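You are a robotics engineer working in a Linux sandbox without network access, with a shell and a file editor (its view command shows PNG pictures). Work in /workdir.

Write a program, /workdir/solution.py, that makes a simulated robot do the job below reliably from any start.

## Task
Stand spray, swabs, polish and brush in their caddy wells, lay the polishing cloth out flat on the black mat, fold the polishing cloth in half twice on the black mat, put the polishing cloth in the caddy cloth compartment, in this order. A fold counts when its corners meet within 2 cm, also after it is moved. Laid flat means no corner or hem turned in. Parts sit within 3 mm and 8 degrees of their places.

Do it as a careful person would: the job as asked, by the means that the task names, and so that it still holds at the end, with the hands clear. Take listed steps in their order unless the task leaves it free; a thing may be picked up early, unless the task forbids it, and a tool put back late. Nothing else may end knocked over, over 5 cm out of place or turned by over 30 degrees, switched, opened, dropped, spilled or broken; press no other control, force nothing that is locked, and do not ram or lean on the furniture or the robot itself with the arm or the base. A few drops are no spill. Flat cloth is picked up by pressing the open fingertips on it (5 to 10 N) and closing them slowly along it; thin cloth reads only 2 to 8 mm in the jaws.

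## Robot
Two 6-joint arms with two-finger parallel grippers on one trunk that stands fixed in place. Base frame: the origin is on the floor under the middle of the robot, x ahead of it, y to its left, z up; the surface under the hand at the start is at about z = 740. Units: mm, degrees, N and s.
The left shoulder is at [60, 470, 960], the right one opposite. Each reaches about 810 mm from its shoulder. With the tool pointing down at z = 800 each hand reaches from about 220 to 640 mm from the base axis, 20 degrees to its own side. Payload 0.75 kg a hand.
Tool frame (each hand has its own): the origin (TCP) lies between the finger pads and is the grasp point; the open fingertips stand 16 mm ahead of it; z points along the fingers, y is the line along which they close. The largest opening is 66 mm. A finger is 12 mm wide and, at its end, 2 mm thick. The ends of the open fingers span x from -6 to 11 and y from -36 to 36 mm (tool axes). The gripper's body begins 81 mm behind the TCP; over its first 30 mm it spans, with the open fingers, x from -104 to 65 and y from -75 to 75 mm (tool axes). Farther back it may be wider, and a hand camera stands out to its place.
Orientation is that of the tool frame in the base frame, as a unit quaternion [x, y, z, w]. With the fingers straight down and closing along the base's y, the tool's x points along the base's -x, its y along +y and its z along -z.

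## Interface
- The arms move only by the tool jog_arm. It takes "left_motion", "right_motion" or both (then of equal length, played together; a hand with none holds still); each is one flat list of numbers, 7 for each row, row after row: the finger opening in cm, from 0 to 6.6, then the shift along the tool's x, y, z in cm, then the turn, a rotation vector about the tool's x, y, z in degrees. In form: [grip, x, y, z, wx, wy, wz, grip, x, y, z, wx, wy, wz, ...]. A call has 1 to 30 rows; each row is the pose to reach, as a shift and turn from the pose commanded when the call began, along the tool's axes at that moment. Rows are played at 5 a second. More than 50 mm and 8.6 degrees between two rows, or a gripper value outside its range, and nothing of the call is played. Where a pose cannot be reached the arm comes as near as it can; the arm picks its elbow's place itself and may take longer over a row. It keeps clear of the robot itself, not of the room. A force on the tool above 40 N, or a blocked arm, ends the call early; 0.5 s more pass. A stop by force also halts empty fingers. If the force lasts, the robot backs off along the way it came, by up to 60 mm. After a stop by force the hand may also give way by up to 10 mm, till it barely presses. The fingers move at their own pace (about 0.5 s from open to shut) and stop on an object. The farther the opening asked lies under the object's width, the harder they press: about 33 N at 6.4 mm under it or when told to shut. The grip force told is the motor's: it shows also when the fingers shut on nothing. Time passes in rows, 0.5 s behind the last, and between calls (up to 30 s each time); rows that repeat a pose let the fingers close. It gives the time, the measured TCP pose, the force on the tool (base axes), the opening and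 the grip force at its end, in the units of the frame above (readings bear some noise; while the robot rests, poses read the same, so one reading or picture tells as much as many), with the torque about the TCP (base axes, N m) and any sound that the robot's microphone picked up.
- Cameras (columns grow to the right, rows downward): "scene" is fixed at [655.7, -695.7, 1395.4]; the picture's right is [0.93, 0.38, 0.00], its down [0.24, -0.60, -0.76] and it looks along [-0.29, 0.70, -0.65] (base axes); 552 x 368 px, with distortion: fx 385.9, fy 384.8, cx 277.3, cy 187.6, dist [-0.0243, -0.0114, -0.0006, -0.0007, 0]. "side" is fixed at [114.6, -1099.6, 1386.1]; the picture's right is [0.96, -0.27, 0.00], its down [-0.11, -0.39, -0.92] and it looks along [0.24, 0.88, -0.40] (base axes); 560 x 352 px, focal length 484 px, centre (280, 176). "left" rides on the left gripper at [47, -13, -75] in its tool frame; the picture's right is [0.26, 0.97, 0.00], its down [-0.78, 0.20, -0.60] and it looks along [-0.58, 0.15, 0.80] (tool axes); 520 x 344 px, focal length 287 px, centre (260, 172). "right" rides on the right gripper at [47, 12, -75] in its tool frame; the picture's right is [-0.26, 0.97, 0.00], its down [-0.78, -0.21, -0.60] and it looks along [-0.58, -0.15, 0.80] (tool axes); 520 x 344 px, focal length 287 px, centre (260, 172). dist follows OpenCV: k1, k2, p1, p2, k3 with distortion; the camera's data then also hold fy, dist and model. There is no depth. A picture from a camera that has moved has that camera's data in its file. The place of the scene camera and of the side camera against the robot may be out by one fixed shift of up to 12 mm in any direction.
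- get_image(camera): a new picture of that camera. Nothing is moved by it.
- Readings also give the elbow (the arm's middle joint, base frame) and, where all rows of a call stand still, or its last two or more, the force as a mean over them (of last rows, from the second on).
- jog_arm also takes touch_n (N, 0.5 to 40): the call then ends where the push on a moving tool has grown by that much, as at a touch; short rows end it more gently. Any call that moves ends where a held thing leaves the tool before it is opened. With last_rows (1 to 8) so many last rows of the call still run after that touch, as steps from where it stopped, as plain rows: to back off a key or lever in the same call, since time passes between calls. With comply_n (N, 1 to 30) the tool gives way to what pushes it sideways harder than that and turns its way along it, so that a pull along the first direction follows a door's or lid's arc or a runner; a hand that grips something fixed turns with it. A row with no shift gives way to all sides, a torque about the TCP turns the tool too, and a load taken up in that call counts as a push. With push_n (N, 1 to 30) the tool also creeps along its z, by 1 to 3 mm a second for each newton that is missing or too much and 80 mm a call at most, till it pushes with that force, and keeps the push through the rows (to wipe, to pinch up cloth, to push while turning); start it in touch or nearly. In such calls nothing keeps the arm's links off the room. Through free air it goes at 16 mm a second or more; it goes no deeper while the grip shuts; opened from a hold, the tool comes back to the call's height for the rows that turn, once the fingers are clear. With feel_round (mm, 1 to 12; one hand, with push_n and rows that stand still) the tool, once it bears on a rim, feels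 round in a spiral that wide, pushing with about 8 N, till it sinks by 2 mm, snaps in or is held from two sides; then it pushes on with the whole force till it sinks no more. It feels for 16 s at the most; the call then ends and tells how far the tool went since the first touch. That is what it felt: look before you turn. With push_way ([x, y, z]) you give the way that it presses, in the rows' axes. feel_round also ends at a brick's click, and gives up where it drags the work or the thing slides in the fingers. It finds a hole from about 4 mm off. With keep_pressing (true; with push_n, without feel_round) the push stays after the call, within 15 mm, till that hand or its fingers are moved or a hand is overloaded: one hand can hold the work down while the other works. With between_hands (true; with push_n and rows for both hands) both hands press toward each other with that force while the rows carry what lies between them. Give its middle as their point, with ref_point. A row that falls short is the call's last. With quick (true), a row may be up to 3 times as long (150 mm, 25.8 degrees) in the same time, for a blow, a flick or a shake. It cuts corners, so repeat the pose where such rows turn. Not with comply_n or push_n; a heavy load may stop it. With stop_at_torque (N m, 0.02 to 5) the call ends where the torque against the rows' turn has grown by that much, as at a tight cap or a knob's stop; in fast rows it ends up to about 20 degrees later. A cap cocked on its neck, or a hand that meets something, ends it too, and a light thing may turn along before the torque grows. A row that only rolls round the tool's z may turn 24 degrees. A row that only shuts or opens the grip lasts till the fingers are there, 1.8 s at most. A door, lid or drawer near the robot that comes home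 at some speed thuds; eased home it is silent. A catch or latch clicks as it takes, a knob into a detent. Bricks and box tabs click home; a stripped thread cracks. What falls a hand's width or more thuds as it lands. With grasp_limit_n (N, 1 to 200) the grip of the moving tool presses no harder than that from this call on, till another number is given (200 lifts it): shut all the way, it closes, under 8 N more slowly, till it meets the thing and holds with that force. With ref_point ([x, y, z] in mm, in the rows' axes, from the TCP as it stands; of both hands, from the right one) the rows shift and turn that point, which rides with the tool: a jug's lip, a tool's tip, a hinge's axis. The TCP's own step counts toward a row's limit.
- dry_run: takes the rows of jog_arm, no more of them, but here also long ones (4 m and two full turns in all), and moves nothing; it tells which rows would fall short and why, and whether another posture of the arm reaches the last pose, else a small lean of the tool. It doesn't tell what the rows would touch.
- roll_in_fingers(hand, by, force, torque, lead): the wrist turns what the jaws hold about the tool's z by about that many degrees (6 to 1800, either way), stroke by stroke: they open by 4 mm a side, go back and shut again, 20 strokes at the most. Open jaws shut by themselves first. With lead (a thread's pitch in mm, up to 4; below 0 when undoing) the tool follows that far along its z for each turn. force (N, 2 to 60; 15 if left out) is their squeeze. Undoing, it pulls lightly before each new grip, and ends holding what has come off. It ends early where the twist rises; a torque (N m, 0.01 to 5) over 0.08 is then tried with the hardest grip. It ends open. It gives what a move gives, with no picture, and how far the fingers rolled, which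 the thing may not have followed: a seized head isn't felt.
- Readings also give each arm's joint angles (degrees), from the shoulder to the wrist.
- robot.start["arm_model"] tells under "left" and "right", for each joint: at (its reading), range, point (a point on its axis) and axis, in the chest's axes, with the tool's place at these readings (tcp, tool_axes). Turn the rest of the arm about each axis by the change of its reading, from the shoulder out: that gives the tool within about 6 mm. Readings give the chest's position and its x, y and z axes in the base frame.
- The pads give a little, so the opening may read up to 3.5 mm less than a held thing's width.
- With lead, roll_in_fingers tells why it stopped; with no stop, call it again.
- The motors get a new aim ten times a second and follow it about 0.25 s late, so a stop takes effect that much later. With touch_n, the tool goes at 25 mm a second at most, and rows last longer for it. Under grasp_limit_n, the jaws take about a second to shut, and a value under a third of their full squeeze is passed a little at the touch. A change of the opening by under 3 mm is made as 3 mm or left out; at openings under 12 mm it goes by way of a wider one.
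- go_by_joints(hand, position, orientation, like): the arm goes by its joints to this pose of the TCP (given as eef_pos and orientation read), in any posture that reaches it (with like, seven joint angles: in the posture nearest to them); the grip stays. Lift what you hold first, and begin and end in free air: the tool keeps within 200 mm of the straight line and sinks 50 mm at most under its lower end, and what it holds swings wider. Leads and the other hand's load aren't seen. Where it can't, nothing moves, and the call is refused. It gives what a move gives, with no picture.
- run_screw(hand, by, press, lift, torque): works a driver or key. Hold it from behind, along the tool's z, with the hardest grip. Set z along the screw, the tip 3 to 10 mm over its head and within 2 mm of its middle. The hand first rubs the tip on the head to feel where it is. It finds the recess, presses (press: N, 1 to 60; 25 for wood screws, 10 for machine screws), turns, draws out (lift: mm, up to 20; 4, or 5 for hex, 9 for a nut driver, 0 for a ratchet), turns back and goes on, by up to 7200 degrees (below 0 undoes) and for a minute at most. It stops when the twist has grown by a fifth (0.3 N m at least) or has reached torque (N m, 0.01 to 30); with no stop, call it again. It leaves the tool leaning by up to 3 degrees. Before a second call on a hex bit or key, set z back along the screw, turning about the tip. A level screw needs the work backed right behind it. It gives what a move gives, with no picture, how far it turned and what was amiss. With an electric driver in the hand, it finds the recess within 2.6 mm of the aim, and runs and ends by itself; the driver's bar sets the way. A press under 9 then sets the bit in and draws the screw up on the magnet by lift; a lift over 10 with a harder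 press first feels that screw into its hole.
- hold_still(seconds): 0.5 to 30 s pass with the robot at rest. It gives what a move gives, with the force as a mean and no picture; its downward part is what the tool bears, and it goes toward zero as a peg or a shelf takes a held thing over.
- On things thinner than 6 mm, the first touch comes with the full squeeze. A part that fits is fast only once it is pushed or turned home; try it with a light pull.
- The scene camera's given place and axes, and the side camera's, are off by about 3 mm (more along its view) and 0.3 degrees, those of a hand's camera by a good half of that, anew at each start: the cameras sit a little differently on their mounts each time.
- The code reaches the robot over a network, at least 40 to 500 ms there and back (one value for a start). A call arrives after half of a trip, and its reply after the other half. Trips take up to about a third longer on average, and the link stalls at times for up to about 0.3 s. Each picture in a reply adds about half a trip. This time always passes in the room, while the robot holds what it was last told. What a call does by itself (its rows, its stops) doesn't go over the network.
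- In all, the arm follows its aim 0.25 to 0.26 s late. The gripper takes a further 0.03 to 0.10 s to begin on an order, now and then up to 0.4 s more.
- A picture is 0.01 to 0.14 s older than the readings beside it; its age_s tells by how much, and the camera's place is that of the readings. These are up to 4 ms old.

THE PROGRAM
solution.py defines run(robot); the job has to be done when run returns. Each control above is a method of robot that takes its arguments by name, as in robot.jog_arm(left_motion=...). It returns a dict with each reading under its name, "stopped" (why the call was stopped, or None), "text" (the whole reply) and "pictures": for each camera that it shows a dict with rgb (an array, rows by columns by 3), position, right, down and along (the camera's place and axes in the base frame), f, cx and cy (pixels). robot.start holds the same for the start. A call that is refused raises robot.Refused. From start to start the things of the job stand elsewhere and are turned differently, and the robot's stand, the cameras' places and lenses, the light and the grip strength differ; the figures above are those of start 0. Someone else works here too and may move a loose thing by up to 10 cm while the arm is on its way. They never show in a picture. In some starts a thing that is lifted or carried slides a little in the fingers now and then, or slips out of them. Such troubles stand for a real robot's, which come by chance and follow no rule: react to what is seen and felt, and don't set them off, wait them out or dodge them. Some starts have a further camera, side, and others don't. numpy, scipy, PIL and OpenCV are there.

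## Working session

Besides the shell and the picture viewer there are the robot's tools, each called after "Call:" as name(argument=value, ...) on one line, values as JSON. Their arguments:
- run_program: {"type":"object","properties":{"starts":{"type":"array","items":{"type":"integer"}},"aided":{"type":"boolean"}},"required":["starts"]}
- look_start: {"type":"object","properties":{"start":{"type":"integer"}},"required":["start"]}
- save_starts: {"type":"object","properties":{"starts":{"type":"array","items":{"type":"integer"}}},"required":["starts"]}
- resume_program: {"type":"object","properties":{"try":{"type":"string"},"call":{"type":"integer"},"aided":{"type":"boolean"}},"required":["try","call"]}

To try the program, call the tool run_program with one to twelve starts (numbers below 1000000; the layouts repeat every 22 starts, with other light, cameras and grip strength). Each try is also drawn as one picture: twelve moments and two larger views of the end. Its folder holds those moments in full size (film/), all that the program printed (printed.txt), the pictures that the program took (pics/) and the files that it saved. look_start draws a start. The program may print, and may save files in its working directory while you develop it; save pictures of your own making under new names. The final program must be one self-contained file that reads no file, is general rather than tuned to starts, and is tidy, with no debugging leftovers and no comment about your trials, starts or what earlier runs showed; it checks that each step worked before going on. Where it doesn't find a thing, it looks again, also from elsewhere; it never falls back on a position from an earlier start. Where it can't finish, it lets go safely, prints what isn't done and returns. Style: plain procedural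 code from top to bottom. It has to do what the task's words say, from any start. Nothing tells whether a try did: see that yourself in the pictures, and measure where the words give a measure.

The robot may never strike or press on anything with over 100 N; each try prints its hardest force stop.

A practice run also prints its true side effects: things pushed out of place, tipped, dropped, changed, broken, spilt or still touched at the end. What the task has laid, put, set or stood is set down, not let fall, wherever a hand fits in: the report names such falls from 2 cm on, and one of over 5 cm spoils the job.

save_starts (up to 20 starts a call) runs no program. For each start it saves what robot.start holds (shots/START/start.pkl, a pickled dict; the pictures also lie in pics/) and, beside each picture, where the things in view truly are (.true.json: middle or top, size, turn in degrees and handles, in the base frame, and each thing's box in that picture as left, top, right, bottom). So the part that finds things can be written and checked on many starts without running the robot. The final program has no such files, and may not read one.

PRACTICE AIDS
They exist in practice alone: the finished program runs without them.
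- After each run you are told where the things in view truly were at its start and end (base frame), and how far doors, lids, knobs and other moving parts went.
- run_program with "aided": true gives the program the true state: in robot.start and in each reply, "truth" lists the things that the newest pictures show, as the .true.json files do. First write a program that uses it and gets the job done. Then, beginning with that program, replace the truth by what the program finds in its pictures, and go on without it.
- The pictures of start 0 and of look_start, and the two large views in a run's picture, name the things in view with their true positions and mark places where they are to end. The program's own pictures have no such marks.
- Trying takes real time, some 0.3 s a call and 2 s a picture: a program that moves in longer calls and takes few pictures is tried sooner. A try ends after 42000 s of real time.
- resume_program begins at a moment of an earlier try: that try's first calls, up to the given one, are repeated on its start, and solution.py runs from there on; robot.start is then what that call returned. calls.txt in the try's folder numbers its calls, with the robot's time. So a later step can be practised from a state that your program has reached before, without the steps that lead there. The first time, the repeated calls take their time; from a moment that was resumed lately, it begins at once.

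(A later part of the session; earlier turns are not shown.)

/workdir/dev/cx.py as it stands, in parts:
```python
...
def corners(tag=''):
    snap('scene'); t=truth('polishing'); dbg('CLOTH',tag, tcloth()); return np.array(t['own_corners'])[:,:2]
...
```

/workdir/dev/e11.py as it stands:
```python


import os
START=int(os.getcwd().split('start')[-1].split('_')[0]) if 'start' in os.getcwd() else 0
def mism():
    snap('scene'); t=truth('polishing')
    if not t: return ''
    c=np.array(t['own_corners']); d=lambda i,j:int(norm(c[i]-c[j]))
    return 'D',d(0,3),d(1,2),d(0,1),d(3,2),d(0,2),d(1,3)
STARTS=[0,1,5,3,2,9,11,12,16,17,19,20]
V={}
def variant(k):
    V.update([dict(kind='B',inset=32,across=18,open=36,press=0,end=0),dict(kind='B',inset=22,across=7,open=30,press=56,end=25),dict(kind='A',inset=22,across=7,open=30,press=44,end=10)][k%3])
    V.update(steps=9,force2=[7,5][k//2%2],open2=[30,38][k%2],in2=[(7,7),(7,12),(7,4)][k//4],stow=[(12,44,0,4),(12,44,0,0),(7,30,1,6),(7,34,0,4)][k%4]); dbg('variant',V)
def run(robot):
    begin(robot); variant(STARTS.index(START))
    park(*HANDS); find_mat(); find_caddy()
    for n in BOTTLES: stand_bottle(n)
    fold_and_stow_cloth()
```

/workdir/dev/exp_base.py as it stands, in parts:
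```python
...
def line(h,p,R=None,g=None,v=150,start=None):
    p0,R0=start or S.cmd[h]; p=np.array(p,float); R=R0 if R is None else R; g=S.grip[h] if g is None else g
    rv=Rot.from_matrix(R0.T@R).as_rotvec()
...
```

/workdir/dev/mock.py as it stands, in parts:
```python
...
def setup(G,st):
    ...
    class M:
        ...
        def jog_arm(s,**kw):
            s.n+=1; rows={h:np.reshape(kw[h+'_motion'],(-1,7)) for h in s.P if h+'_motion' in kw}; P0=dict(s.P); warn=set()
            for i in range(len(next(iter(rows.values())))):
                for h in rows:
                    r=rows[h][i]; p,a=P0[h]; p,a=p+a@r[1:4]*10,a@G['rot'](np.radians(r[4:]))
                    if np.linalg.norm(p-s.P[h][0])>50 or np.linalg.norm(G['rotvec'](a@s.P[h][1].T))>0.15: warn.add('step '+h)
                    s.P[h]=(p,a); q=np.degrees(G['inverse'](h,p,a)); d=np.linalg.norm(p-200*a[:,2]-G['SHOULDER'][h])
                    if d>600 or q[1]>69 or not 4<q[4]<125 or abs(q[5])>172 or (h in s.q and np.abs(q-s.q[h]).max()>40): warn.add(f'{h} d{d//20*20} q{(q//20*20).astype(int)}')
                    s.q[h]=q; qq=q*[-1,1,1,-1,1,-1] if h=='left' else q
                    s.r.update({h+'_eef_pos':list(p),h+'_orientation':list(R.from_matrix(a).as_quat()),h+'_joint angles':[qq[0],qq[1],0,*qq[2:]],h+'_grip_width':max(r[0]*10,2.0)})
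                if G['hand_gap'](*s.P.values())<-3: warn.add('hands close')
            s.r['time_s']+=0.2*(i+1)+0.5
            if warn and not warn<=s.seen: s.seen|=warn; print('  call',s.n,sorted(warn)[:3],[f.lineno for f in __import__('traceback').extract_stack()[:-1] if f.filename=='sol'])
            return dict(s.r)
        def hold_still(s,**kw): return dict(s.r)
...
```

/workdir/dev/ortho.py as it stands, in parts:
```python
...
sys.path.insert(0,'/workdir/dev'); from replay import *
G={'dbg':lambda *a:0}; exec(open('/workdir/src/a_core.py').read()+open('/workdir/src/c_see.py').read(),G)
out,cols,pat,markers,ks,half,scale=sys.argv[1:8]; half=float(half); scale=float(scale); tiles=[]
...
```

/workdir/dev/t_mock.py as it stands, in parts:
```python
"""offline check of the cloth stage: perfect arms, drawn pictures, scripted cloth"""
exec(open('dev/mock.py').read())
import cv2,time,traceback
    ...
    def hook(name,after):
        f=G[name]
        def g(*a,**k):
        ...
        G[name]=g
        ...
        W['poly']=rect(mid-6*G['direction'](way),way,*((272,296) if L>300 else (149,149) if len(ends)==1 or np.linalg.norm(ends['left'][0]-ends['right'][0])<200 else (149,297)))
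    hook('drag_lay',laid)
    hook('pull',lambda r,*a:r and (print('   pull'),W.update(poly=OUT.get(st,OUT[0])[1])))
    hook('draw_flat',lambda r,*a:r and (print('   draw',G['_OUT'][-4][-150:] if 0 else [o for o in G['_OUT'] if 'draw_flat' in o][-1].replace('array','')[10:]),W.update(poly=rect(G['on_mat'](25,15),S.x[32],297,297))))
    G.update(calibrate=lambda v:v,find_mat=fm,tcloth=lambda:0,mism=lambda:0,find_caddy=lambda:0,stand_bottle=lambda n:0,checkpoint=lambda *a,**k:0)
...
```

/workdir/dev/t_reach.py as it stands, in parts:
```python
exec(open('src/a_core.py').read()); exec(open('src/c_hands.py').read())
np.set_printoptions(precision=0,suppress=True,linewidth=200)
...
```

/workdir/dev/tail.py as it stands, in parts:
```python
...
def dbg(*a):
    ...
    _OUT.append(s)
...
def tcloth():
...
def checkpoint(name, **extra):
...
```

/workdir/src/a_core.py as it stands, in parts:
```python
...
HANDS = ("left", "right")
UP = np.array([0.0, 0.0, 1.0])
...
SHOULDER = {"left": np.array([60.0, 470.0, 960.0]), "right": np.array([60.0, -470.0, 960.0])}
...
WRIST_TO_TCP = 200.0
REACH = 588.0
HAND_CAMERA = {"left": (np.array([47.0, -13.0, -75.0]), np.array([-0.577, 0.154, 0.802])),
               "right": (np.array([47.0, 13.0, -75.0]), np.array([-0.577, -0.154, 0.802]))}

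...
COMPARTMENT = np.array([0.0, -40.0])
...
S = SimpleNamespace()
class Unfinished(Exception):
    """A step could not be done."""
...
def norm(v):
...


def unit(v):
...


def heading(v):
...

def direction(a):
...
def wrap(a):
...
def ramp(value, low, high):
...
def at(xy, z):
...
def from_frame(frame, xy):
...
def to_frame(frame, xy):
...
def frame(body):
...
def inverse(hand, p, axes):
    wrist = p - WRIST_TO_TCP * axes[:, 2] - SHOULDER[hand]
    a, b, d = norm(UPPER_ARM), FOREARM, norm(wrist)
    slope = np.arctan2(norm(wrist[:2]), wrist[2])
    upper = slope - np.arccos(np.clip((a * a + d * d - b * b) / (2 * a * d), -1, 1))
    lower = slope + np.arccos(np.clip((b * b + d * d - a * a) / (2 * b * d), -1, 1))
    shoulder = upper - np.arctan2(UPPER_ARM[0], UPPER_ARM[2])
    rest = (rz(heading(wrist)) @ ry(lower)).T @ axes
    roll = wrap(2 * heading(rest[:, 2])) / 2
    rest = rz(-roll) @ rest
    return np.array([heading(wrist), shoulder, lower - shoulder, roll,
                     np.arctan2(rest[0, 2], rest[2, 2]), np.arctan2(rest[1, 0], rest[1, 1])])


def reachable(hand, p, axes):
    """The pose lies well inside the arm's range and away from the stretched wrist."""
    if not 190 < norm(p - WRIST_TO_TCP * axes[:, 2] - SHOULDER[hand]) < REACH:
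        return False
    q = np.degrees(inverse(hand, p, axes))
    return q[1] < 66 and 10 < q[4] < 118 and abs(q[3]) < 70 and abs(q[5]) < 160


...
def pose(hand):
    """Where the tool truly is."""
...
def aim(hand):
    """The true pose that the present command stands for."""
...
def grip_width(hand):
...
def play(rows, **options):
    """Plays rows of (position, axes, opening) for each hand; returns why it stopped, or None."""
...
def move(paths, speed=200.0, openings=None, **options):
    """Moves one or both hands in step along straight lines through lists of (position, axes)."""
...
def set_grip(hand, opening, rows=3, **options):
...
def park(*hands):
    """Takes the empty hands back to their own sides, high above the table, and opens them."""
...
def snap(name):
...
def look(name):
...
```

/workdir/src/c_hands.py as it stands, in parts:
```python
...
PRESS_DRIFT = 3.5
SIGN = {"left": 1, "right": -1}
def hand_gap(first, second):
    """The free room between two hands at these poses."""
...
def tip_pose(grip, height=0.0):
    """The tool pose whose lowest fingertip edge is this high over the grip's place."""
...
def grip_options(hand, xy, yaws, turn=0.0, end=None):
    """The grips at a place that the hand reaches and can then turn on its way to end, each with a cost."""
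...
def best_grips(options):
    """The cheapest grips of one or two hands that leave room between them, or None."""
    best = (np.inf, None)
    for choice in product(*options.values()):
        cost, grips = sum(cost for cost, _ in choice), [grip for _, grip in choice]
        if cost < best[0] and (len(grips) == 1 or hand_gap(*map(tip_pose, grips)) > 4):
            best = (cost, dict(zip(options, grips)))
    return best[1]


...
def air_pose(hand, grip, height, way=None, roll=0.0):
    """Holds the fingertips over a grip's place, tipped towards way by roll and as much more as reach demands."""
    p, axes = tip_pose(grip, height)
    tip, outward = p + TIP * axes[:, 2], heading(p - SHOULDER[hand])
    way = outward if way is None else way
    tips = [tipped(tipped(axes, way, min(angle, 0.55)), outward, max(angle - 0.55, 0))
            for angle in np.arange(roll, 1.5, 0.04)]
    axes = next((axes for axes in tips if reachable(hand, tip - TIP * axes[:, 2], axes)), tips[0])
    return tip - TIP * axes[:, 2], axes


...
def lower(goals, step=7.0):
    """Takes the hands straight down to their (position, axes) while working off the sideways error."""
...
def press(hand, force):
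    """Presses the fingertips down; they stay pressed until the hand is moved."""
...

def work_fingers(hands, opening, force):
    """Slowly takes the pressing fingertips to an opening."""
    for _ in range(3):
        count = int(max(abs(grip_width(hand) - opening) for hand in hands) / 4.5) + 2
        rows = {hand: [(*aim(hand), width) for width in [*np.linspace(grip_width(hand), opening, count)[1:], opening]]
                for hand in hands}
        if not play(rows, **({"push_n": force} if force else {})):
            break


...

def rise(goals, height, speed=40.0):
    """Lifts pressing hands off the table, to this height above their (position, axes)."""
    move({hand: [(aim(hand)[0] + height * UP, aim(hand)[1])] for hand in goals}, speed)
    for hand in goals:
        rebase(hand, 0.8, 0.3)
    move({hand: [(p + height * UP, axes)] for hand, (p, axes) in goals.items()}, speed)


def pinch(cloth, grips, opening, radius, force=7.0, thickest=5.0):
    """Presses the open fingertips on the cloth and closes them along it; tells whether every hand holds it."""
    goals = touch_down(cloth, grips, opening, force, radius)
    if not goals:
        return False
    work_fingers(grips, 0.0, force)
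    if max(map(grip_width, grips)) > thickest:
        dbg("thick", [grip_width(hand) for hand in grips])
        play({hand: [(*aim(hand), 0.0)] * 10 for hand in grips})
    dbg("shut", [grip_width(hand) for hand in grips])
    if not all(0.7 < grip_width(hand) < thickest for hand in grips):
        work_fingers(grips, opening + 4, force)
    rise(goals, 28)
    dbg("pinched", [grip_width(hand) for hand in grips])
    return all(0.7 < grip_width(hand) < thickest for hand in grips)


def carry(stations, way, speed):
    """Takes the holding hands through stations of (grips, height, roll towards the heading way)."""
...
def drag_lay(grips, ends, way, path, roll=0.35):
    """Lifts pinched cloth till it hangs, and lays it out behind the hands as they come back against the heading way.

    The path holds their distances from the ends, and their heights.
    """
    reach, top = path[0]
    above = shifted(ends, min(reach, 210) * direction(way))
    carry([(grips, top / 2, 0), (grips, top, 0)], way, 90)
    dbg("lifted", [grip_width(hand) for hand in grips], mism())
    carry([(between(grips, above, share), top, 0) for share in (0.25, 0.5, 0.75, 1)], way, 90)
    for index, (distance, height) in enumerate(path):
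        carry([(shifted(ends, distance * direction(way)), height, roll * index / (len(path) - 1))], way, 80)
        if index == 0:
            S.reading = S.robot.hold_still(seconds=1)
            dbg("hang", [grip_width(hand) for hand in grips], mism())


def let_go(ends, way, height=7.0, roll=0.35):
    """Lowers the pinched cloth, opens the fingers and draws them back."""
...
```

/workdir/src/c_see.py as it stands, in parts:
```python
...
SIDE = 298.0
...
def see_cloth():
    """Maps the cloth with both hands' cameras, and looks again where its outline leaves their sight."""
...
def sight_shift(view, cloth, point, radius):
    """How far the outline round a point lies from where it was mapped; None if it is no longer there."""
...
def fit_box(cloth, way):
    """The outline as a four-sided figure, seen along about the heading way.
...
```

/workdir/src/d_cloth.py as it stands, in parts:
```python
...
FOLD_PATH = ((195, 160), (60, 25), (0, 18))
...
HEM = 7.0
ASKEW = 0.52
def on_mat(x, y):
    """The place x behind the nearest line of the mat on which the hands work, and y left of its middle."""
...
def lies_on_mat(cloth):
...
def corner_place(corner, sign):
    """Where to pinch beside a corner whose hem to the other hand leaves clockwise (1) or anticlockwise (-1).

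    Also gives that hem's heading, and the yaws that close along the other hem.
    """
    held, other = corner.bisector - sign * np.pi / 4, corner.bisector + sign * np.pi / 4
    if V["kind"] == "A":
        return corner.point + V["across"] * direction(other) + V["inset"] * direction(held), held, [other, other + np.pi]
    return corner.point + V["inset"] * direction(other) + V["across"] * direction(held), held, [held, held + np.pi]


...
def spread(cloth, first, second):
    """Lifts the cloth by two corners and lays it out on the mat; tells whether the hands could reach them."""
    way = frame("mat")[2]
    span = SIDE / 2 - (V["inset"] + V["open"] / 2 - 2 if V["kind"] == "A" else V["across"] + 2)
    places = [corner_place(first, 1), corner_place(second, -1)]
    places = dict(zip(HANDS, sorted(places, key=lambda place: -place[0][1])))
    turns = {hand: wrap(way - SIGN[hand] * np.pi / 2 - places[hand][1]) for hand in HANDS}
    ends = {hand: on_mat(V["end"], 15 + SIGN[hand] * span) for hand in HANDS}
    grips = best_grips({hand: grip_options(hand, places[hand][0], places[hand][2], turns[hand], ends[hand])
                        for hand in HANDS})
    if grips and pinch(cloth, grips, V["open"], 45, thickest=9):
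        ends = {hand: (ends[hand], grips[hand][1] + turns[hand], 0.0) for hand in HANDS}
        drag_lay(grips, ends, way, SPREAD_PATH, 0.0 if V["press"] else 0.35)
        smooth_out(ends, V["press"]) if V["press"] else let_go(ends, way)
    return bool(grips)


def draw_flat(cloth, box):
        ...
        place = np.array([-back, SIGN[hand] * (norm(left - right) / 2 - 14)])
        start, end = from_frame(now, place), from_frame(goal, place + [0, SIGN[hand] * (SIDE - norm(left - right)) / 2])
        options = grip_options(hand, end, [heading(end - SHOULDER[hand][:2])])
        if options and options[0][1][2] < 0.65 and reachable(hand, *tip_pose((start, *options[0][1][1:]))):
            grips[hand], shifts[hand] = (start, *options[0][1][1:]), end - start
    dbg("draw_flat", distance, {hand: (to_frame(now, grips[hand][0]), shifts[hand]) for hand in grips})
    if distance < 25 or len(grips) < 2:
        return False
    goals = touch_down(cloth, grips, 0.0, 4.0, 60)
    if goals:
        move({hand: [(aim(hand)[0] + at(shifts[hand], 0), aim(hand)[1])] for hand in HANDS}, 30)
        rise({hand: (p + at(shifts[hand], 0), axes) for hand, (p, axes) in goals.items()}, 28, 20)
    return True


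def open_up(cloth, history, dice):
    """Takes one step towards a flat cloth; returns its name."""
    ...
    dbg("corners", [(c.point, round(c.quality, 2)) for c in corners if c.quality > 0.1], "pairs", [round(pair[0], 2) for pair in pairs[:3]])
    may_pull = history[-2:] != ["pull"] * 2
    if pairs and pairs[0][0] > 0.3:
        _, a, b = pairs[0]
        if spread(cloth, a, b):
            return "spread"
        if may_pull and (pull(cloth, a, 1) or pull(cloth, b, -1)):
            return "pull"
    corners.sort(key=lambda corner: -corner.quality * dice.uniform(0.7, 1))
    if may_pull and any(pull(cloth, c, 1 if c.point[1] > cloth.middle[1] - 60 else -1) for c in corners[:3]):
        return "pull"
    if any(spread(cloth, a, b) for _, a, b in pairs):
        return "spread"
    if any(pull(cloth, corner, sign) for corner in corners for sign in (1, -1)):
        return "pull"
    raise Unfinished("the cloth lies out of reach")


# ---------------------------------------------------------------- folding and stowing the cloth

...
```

View /workdir/view/a.png

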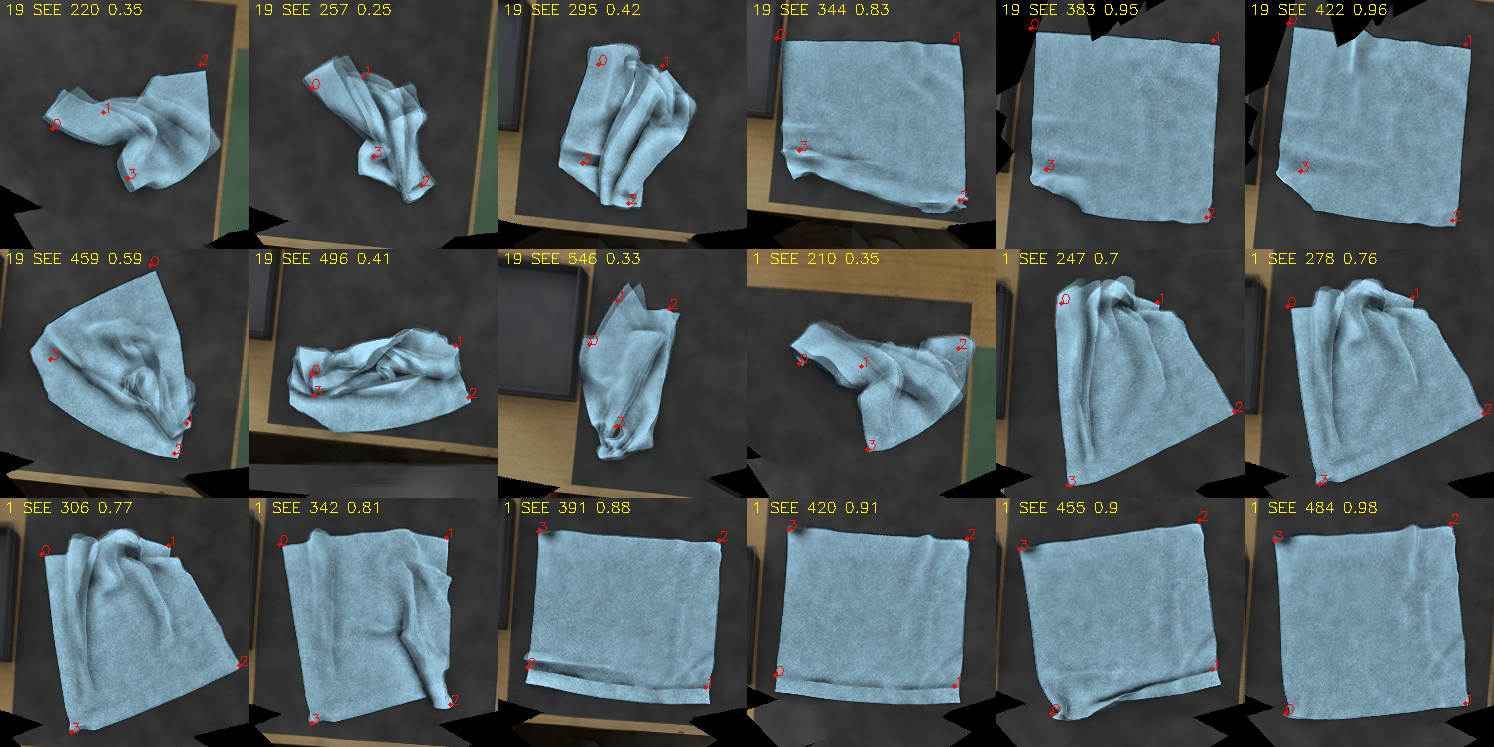

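```bash
cd /workdir && cp src/c_hands.py dev/bak_c_hands_019.py && cp src/d_cloth.py dev/bak_d_cloth_019.py
python3 - <<'E'
p='src/a_core.py'; s=open(p).read()
s=s.replace('''    if not 190 < norm(p - WRIST_TO_TCP * axes[:, 2] - SHOULDER[hand]) < REACH:
        return False''','''    wrist = p - WRIST_TO_TCP * axes[:, 2]
    if not 190 < norm(wrist - SHOULDER[hand]) < REACH or (wrist[0] < TRUNK_FRONT and abs(wrist[1]) < 300):
        return False''')
s=s.replace("REACH = 588.0\n","REACH = 588.0\nTRUNK_FRONT = 226.0\n")
open(p,'w').write(s)

p='src/c_hands.py'; s=open(p).read()
s=s.replace("hand_gap(*map(tip_pose, grips)) > 4","hand_gap(*map(tip_pose, grips)) > 17")
s=s.replace('''            for angle in np.arange(roll, 1.5, 0.04)]
''','''            for angle in sorted(np.arange(0, 1.5, 0.04), key=lambda angle: abs(angle - roll))]
''')
a=s.index("def work_fingers"); b=s.index("def rise")
s=s[:a]+'''def work_fingers(hands, opening, force, anchor=np.zeros(3)):
    """Slowly takes the pressing fingertips to an opening; the finger on the side of anchor stays where it is."""
    for _ in range(3):
        count = int(max(abs(grip_width(hand) - opening) for hand in hands) / 4.5) + 2
        rows = {hand: [(aim(hand)[0] + anchor * (grip_width(hand) - width) / 2, aim(hand)[1], width)
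                       for width in [*np.linspace(grip_width(hand), opening, count)[1:], opening]] for hand in hands}
        if not play(rows, **({"push_n": force} if force else {})):
            break


def hover(cloth, grips, opening, radius):
    """Brings the fingertips over their places, after a look at the outline within a radius of each.

    Returns the poses just above the cloth, or None if it is no longer there.
    """
    move({hand: [air_pose(hand, grip, 170), air_pose(hand, grip, 115)] for hand, grip in grips.items()},
         openings={hand: opening for hand in grips})
    shifts = {hand: sight_shift(look(hand), cloth, grip[0], radius) for hand, grip in grips.items()}
    dbg("shifts", shifts)
    if any(shift is None for shift in shifts.values()):
        return None
    goals = {hand: tip_pose((xy + shifts[hand] - PRESS_DRIFT * unit(xy - SHOULDER[hand][:2]), yaw, lean), 6)
             for hand, (xy, yaw, lean) in grips.items()}
    move({hand: [(p + 35 * UP, axes)] for hand, (p, axes) in goals.items()})
    return goals


def touch_down(goals, force):
    lower(goals)
    for hand in goals if force else []:
        press(hand, force)
    dbg("pressed", {hand: (pose(hand)[0] - goals[hand][0], snap(hand) and "") for hand in goals})


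'''+s[b:]
s=s.replace('''def pinch(cloth, grips, opening, radius, force=7.0, thickest=5.0):
    """Presses the open fingertips on the cloth and closes them along it; tells whether every hand holds it."""
    goals = touch_down(cloth, grips, opening, force, radius)
    if not goals:
        return False
    work_fingers(grips, 0.0, force)
''','''def pinch(cloth, grips, opening, radius, force=7.0, thickest=5.0, anchor=np.zeros(3)):
    """Presses the open fingertips on the cloth and closes them along it; tells whether every hand holds it."""
    goals = hover(cloth, grips, opening, radius)
    if not goals:
        return False
    touch_down(goals, force)
    work_fingers(grips, 0.0, force, anchor)
    goals = {hand: (p + anchor * opening / 2, axes) for hand, (p, axes) in goals.items()}
''')
s=s.replace('''            dbg("hang", [grip_width(hand) for hand in grips], mism())
''','''        dbg("hang" if index == 0 else "lay", [grip_width(hand) for hand in grips], mism())
''')
open(p,'w').write(s)

p='src/d_cloth.py'; s=open(p).read()
s=s.replace('''    if V["kind"] == "A":
        return corner.point + V["across"] * direction(other) + V["inset"] * direction(held), held, [other, other + np.pi]
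''','')
s=s.replace('''(V["inset"] + V["open"] / 2 - 2 if V["kind"] == "A" else V["across"] + 2)''','''V["across"] - 2''')
s=s.replace('''    goals = touch_down(cloth, grips, 0.0, 4.0, 60)
    if goals:
''','''    goals = hover(cloth, grips, 0.0, 60)
    if goals:
        touch_down(goals, 4.0)
''')
s=s.replace('''    corners.sort(key=lambda corner: -corner.quality * dice.uniform(0.7, 1))
''','''    corners.sort(key=lambda corner: -corner.quality * dice.uniform(0.7, 1) * (1.05 - ramp(corner.point[0] - cloth.middle[0], -40, 30)))
''')
a=s.index("# ---------------------------------------------------------------- folding and stowing")
s=s[:a]+'''def iron(cloth, box):
    """Presses on two opposite corners and draws them apart, which takes out the creases between them."""
    _, far_right, _, near_left = box.corners
    out = unit(near_left - far_right)
    places = {"left": near_left - 12 * out, "right": far_right + 12 * out}
    grips = best_grips({hand: grip_options(hand, xy, [heading(xy - SHOULDER[hand][:2])]) for hand, xy in places.items()})
    goals = grips and hover(cloth, grips, 0.0, 60)
    if goals:
        touch_down(goals, V["iron"])
        shifts = {hand: SIGN[hand] * V["iron_by"] * at(out, 0) for hand in HANDS}
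        move({hand: [(aim(hand)[0] + shifts[hand], aim(hand)[1])] for hand in HANDS}, 12)
        S.reading = S.robot.hold_still(seconds=2)
        dbg("ironed", {hand: pose(hand)[0] - goals[hand][0] for hand in HANDS}, mism())
        rise({hand: (p + shifts[hand], axes) for hand, (p, axes) in goals.items()}, 28, 20)
    return bool(grips)


# ---------------------------------------------------------------- folding and stowing the cloth

def line_grips(line, insets, end, across_end):
    """Grips at the ends of a fold's line (left end first), and the same grips with the line's middle at end."""
    across = heading(line[0] - line[1])
    turn = wrap(across_end - across)
    places = {hand: xy - SIGN[hand] * inset * direction(across) for hand, xy, inset in zip(HANDS, line, insets)}
    span = norm(places["left"] - places["right"])
    ends = {hand: end + SIGN[hand] * span / 2 * direction(across_end) for hand in HANDS}
    grips = best_grips({hand: grip_options(hand, places[hand], [across, across + np.pi], turn, ends[hand])
                        for hand in HANDS})
    return grips, grips and {hand: (ends[hand], grips[hand][1] + turn, grips[hand][2]) for hand in HANDS}


def fold_first(cloth, box):
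    """The spine is laid askew, so that both hands reach the ends of the next fold's line."""
    near_right, far_right, far_left, near_left = box.corners
    way = frame("mat")[2] - ASKEW
    end = on_mat(146, np.clip(-60 - frame("mat")[1], -18, 18)) - SIDE / 4 * direction(way)
    grips, ends = line_grips([(near_left + far_left) / 2, (near_right + far_right) / 2], (HEM, HEM), end, way + np.pi / 2)
    if grips and pinch(cloth, grips, 30.0, 170):
        S.single = grip_width("right")
        drag_lay(grips, ends, way, FOLD_PATH)
        let_go(ends, way)
    return bool(grips)


def fold_second(cloth, box):
    near_right, far_right, far_left, near_left = box.corners
    way = frame("mat")[2] + np.pi + ASKEW
    end = on_mat(185, np.clip(-15 - frame("mat")[1], -60, 100))
    lift, force, opening, inset = V["two"]
    grips, ends = line_grips([(near_left + near_right) / 2, (far_left + far_right) / 2], (HEM, inset), end, way - np.pi / 2)
    goals = grips and hover(cloth, grips, 38.0, 170)
    if not goals:
        return bool(grips)
    left, right = ({hand: goals[hand]} for hand in HANDS)
    if lift is not None:
        touch_down(left, 6.0)
        work_fingers(left, 0.0, 6.0)
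        if lift:
            rise(left, lift)
        dbg("ridge", grip_width("left"), snap("right") and "", mism())
    for attempt in range(4):
        hands = goals if lift is None and attempt == 0 else right
        set_grip("right", opening, 2)
        touch_down(hands, force)
        work_fingers(hands, 0.0, force)
        if grip_width("right") > 5.5:
            dbg("thick", grip_width("right"))
            set_grip("right", 0.0, 10)
        dbg("TRY", attempt, S.single, [grip_width(hand) for hand in HANDS], snap("right") and "", mism())
        if S.single + 0.85 < grip_width("right") < 6 or attempt == 3:
            break
        work_fingers(right, opening + 4, force)
        rise(right, 20)
        if attempt == 1:
            rise(left, (lift or 0) + 25)
        force, opening = [(3.0, 42.0), (5.0, 46.0), (10.0, 34.0)][attempt]
    rise(goals, 28)
    dbg("pinched", [grip_width(hand) for hand in HANDS])
    drag_lay(grips, ends, way, V["path2"], 0.0)
    let_go(ends, way, roll=0.0)
    return True


def trail(points, towards):
    """The headings that a cloth takes up while it is drawn along these points."""
    headings = [towards]
    for step in np.diff(points, axis=0):
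        headings.append(headings[-1] + norm(step) / 140 * np.sin(heading(step) - headings[-1]))
    return np.array(headings)


def stow(cloth, box):
    """Takes the folded cloth by its closed corner and draws it over the wall into the compartment."""
    closed, _, loose, _ = box.corners
    towards, final = heading(closed - loose), frame("caddy")[2] + np.pi / 4
    mode, inner, force, height = V["stow"]
    opening, inward = inner + 10, -direction(towards)
    xy = closed + (inner - opening / 2) * inward
    start = closed + inner * inward
    end = from_frame(frame("caddy"), COMPARTMENT + 76 - 0.5 * inner)
    routes = []
    for x, y in product(range(-110, -20, 10), range(-140, -20, 20)):
        via = from_frame(frame("caddy"), (x, y))
        points = np.r_[np.linspace(start, via, 9), np.linspace(via, end, 9)[1:]]
        headings = trail(points, towards)
        routes.append((300 * abs(headings[-1] - final) + norm(via - start) + norm(end - via), points, headings))
    _, points, headings = min(routes, key=lambda route: route[0])
    dbg("route", to_frame(frame("caddy"), points[[0, 8, 16]]).ravel(), np.degrees(headings[[0, 8, 16]] - final))
    grips = best_grips({"left": grip_options("left", xy, [towards - np.pi / 2], final - towards, end)})
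    if grips and pinch(cloth, grips, opening, 100, force, 9, at(inward, 0)):
        _, yaw, lean = grips["left"]
        ends = {"left": (end, yaw + final - towards, 0.0)}
        if mode == "hang":
            drag_lay(grips, ends, final + np.pi, ((205, 260), (190, 195), (50, 55), (0, 40)), 0.0)
            carry([(ends, 40, 0.4)], final, 60)
        else:
            stations = [({"left": (point, yaw + now - towards, lean * max(1 - k / 6, 0))}, height, 0.4 * ramp(k, 8, 13))
                        for k, (point, now) in enumerate(zip(points, headings))]
            for k in range(0, 17, 4):
                carry(stations[k:k + 4], final, 60)
                dbg("lay", grip_width("left"), mism())
        let_go(ends, final, 16, 0.4)
    return bool(grips)


def fold_and_stow_cloth():
    """Looks at the cloth, takes the step that its shape calls for, and looks again."""
    folds, history, dice = None, [], np.random.default_rng(0)
    for _ in range(V["steps"]):
        park(*HANDS)
        cloth = see_cloth()
        if not cloth:
            raise Unfinished("the cloth was not found")
        box = fit_box(cloth, frame("mat")[2] + (0 if not folds or cloth.share > 0.8 else -ASKEW if cloth.share > 0.4 else np.pi + ASKEW))
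        dbg("SEE", history[-1:], cloth.share, box.depth, box.width, box.dent, np.degrees(box.yaw), to_frame(frame("mat"), cloth.middle), tcloth(), mism()); checkpoint(str(len(history)), history=history, folds=folds)
        flat = cloth.share > 0.95 and box.dent < 9 and lies_on_mat(cloth)
        if history[-1:] == ["stow"]:
            return
        if flat and V["iron"] and "iron" not in history[-1:] and iron(cloth, box):
            step = "iron"
        elif flat and fold_first(cloth, box):
            folds, step = 1, "fold1"
        elif folds and 0.44 < cloth.share < 0.58 and box.depth < 175 and 280 < box.width < 330 and fold_second(cloth, box):
            folds, step = 2, "fold2"
        elif folds == 2 and cloth.share < 0.33 and stow(cloth, box):
            step = "stow"
        elif folds:
            return
        else:
            folds, step = None, open_up(cloth, history, dice)
        history.append(step)
    raise Unfinished("the cloth is not folded and stowed")
'''
open(p,'w').write(s)

p='dev/e11.py'; s=open(p).read()
a=s.index("def variant"); b=s.index("def run")
s=s[:a]+'''def variant(k):
    V.update(inset=22,across=7,open=30,press=56,end=25,steps=11)
    V.update(iron=[4,8,4,0][k%4],iron_by=[15,25,30,0][k%4],two=[(None,5,38,12),(0,4,38,12),(25,3,44,12),(None,10,42,12),(50,3,48,12),(0,7,42,12)][k//2],
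      path2=[((195,160),(60,25),(0,18)),((205,160),(140,125),(30,25),(0,18))][k%2],
      stow=[('drag',25,4,38),('drag',38,4,45),('hang',25,4,0),('drag',25,0,38)][(k+k//4)%4]); dbg('variant',{k:V[k] for k in ('iron','iron_by','two','stow')})
'''+s[b:]
open(p,'w').write(s)
p='dev/t_mock.py'; s=open(p).read()
s=s.replace("    hook('drag_lay',laid)\n","    hook('drag_lay',laid)\n    hook('stow',lambda r,*a:print('   stow',r,[o for o in G['_OUT'] if 'route' in o][-1][8:]))\n")
open(p,'w').write(s)
p='dev/mock.py'; s=open(p).read()
s=s.replace("if d>600 or","if (p-200*a[:,2])[0]<218 and abs((p-200*a[:,2])[1])<300: warn.add('trunk '+h)\n                    if d>600 or").replace("<-3: warn","<10: warn")
open(p,'w').write(s)
E
dev/build.sh src/a_core.py src/b_bottles.py src/c_see.py src/c_hands.py src/d_cloth.py dev/e11.py; timeout 550 python3 dev/t_mock.py 0 1 5 3 2 9 11 12 16 17 19 20 2>&1 | grep -v 'draw\|laid 340\|pull' | sed 's/array//g; s/[()]//g; s/  */ /g' | cut -c1-190 | head -90
```

```text
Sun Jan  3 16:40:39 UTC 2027
== 0
 laid 195 {'left': [446., 82.], [-93., 0.], 'right': [ 431., -200.], [87., 0.]}
 call 154 ['hands close'] [1595, 1565, 1495, 1226, 230, 206]
 laid 195 {'left': [349., -16.], [-33., 20.], 'right': [459., -87.], [-33., 0.]}
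 stow True route [ -68.6 -239.9 -50. -40. 63.5 23.5] [29.9 37.7 5.7]
 t 356 calls 229 cpu 7
== 1
 call 92 ['trunk left'] [1595, 1553, 1009, 540, 258, 230, 206]
 call 95 ['trunk right'] [1595, 1553, 1009, 540, 258, 230, 206]
 laid 195 {'left': [464., 86.], [-94., 0.], 'right': [ 444., -196.], [86., 0.]}
 call 165 ['hands close'] [1595, 1565, 1495, 1226, 230, 206]
 laid 205 {'left': [365., -14.], [-34., 20.], 'right': [473., -87.], [-34., 0.]}
 stow True route [ -71.7 -255.7 -60. -40. 57. 17. ] [29.7 39.7 5. ]
 t 381 calls 242 cpu 8
== 5
 call 32 ['trunk left'] [1595, 1553, 1009, 540, 258, 230, 206]
 laid 195 {'left': [422., 115.], [-92., 0.], 'right': [ 411., -168.], [88., 0.]}
 call 145 ['hands close'] [1595, 1565, 1478, 1218, 1181, 230, 206]
 laid 195 {'left': [325., -19.], [-32., 20.], 'right': [436., -88.], [-32., 0.]}
 laid 205 {'left': [396., 46.], [-17., 0.]}
 stow True route [ -24.5 -275.3 -50. -60. 63.5 23.5] [29.9 47.8 12.4]
 t 368 calls 238 cpu 7
== 3
 laid 195 {'left': [443., 121.], [-85., 0.], 'right': [ 468., -161.], [95., 0.]}
 call 96 ['hands close'] [1595, 1565, 1478, 1218, 1181, 230, 206]
 laid 205 {'left': [364., -24.], [-25., 20.], 'right': [482., -78.], [-25., 0.]}
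 stow True route [ -68.1 -285.1 -60. -40. 63.5 23.5] [29.7 41.2 4.8]
 t 290 calls 187 cpu 5
== 2
 call 93 ['trunk left'] [1595, 1553, 1009, 540, 258, 230, 206]
 call 96 ['trunk right'] [1595, 1553, 1009, 540, 258, 230, 206]
 laid 195 {'left': [471., 37.], [-96., 8.], 'right': [ 442., -245.], [84., 0.]}
 call 156 ['hands close'] [1595, 1565, 1478, 1218, 1181, 230, 206]
 laid 195 {'left': [370., -55.], [-36., 20.], 'right': [ 475., -131.], [-36., 0.]}
 stow True route [ -71.3 -213.9 -50. -40. 57. 17. ] [29.7 35.9 5.8]
 t 390 calls 249 cpu 8
== 9
 call 93 ['trunk left'] [1595, 1553, 1009, 540, 258, 230, 206]
 call 96 ['trunk right'] [1595, 1553, 1009, 540, 258, 230, 206]
 laid 195 {'left': [441., 58.], [-93., 0.], 'right': [ 426., -224.], [87., 0.]}
 call 157 ['hands close'] [1595, 1565, 1478, 1218, 1181, 230, 206]
 laid 205 {'left': [344., -39.], [-33., 20.], 'right': [ 454., -109.], [-33., 0.]}
 laid 205 {'left': [418., 49.], [-18., 0.]}
 stow True route [ -68. -216.1 -50. -40. 63.5 23.5] [29.6 36.8 5.3]
 t 394 calls 253 cpu 7
== 11
 laid 195 {'left': [438., 73.], [-93., 0.], 'right': [ 423., -209.], [87., 0.]}
 call 153 ['hands close'] [1595, 1565, 1495, 1226, 230, 206]
 laid 195 {'left': [341., -24.], [-33., 20.], 'right': [451., -94.], [-33., 0.]}
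 stow True route [ -68.1 -231.2 -50. -40. 63.5 23.5] [29.8 37.4 5.6]
 t 351 calls 227 cpu 7
== 12
 laid 195 {'left': [449., 36.], [-97., 0.], 'right': [ 414., -245.], [83., 0.]}
 call 134 ['hands close'] [1595, 1565, 1495, 1226, 230, 206]
 laid 205 {'left': [346., -54.], [-37., 20.], 'right': [ 450., -132.], [-37., 0.]}
 stow True route [ -68.3 -201.3 -50. -40. 63.5 23.5] [29.8 36. 5. ]
 t 326 calls 210 cpu 6
== 16
 laid 195 {'left': [454., 106.], [-87., 0.], 'right': [ 469., -177.], [93., 0.]}
 call 117 ['hands close'] [1595, 1565, 1478, 1218, 1181, 230, 206]
 laid 195 {'left': [370., -31.], [-27., 20.], 'right': [487., -89.], [-27., 0.]}
 laid 205 {'left': [435., 42.], [-12., 0.]}
 stow True route [ -68.3 -268.1 -60. -40. 63.5 23.5] [29.8 40.8 4.6]
 t 333 calls 212 cpu 5
== 17
 call 93 ['trunk left'] [1595, 1553, 1009, 540, 258, 230, 206]
 call 96 ['trunk right'] [1595, 1553, 1009, 540, 258, 230, 206]
 laid 195 {'left': [442., 46.], [-93., 0.], 'right': [ 427., -236.], [87., 0.]}
 call 157 ['hands close'] [1595, 1565, 1478, 1218, 1181, 230, 206]
 laid 205 {'left': [345., -50.], [-33., 20.], 'right': [ 455., -121.], [-33., 0.]}
 stow True route [ -68.6 -204.2 -50. -40. 63.5 23.5] [30. 36.1 5. ]
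 t 389 calls 249 cpu 7
== 19
 laid 195 {'left': [436., 73.], [-95., 0.], 'right': [ 411., -210.], [85., 0.]}
 call 172 ['hands close'] [1595, 1565, 1478, 1218, 1181, 230, 206]
 laid 195 {'left': [335., -21.], [-35., 20.], 'right': [443., -95.], [-35., 0.]}
 stow True route [ -68. -229.3 -50. -40. 63.5 23.5] [29.8 37.4 5.6]
 t 402 calls 262 cpu 7
== 20
 laid 195 {'left': [452., 64.], [-92., 0.], 'right': [ 442., -219.], [88., 0.]}
 call 153 ['hands close'] [1595, 1565, 1478, 1218, 1181, 230, 206]
 laid 205 {'left': [357., -35.], [-32., 20.], 'right': [ 468., -104.], [-32., 0.]}
 stow True route [ -72. -234.6 -60. -40. 57. 17. ] [29.9 38.9 4.6]
 t 375 calls 246 cpu 6
```

```bash
cd /workdir && sed -i "s/warn.add('hands close')/warn.add('hands close %d'%(G['hand_gap'](*s.P.values())\/\/5*5))/" dev/mock.py && timeout 550 python3 dev/t_mock.py 0 3 2 2>&1 | grep 'close' | cut -c1-190 | head; dev/build.sh src/a_core.py src/b_bottles.py src/c_see.py src/c_hands.py src/d_cloth.py dev/e11.py
```

```text
  call 154 ['hands close 5'] [1595, 1565, 1495, 1226, 230, 206]
  call 96 ['hands close 5'] [1595, 1565, 1478, 1218, 1181, 230, 206]
  call 98 ['hands close 0'] [1595, 1565, 1478, 1218, 1181, 230, 206]
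  call 156 ['hands close 5'] [1595, 1565, 1478, 1218, 1181, 230, 206]
  call 158 ['hands close 0'] [1595, 1565, 1478, 1218, 1181, 230, 206]
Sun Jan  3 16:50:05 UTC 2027
```

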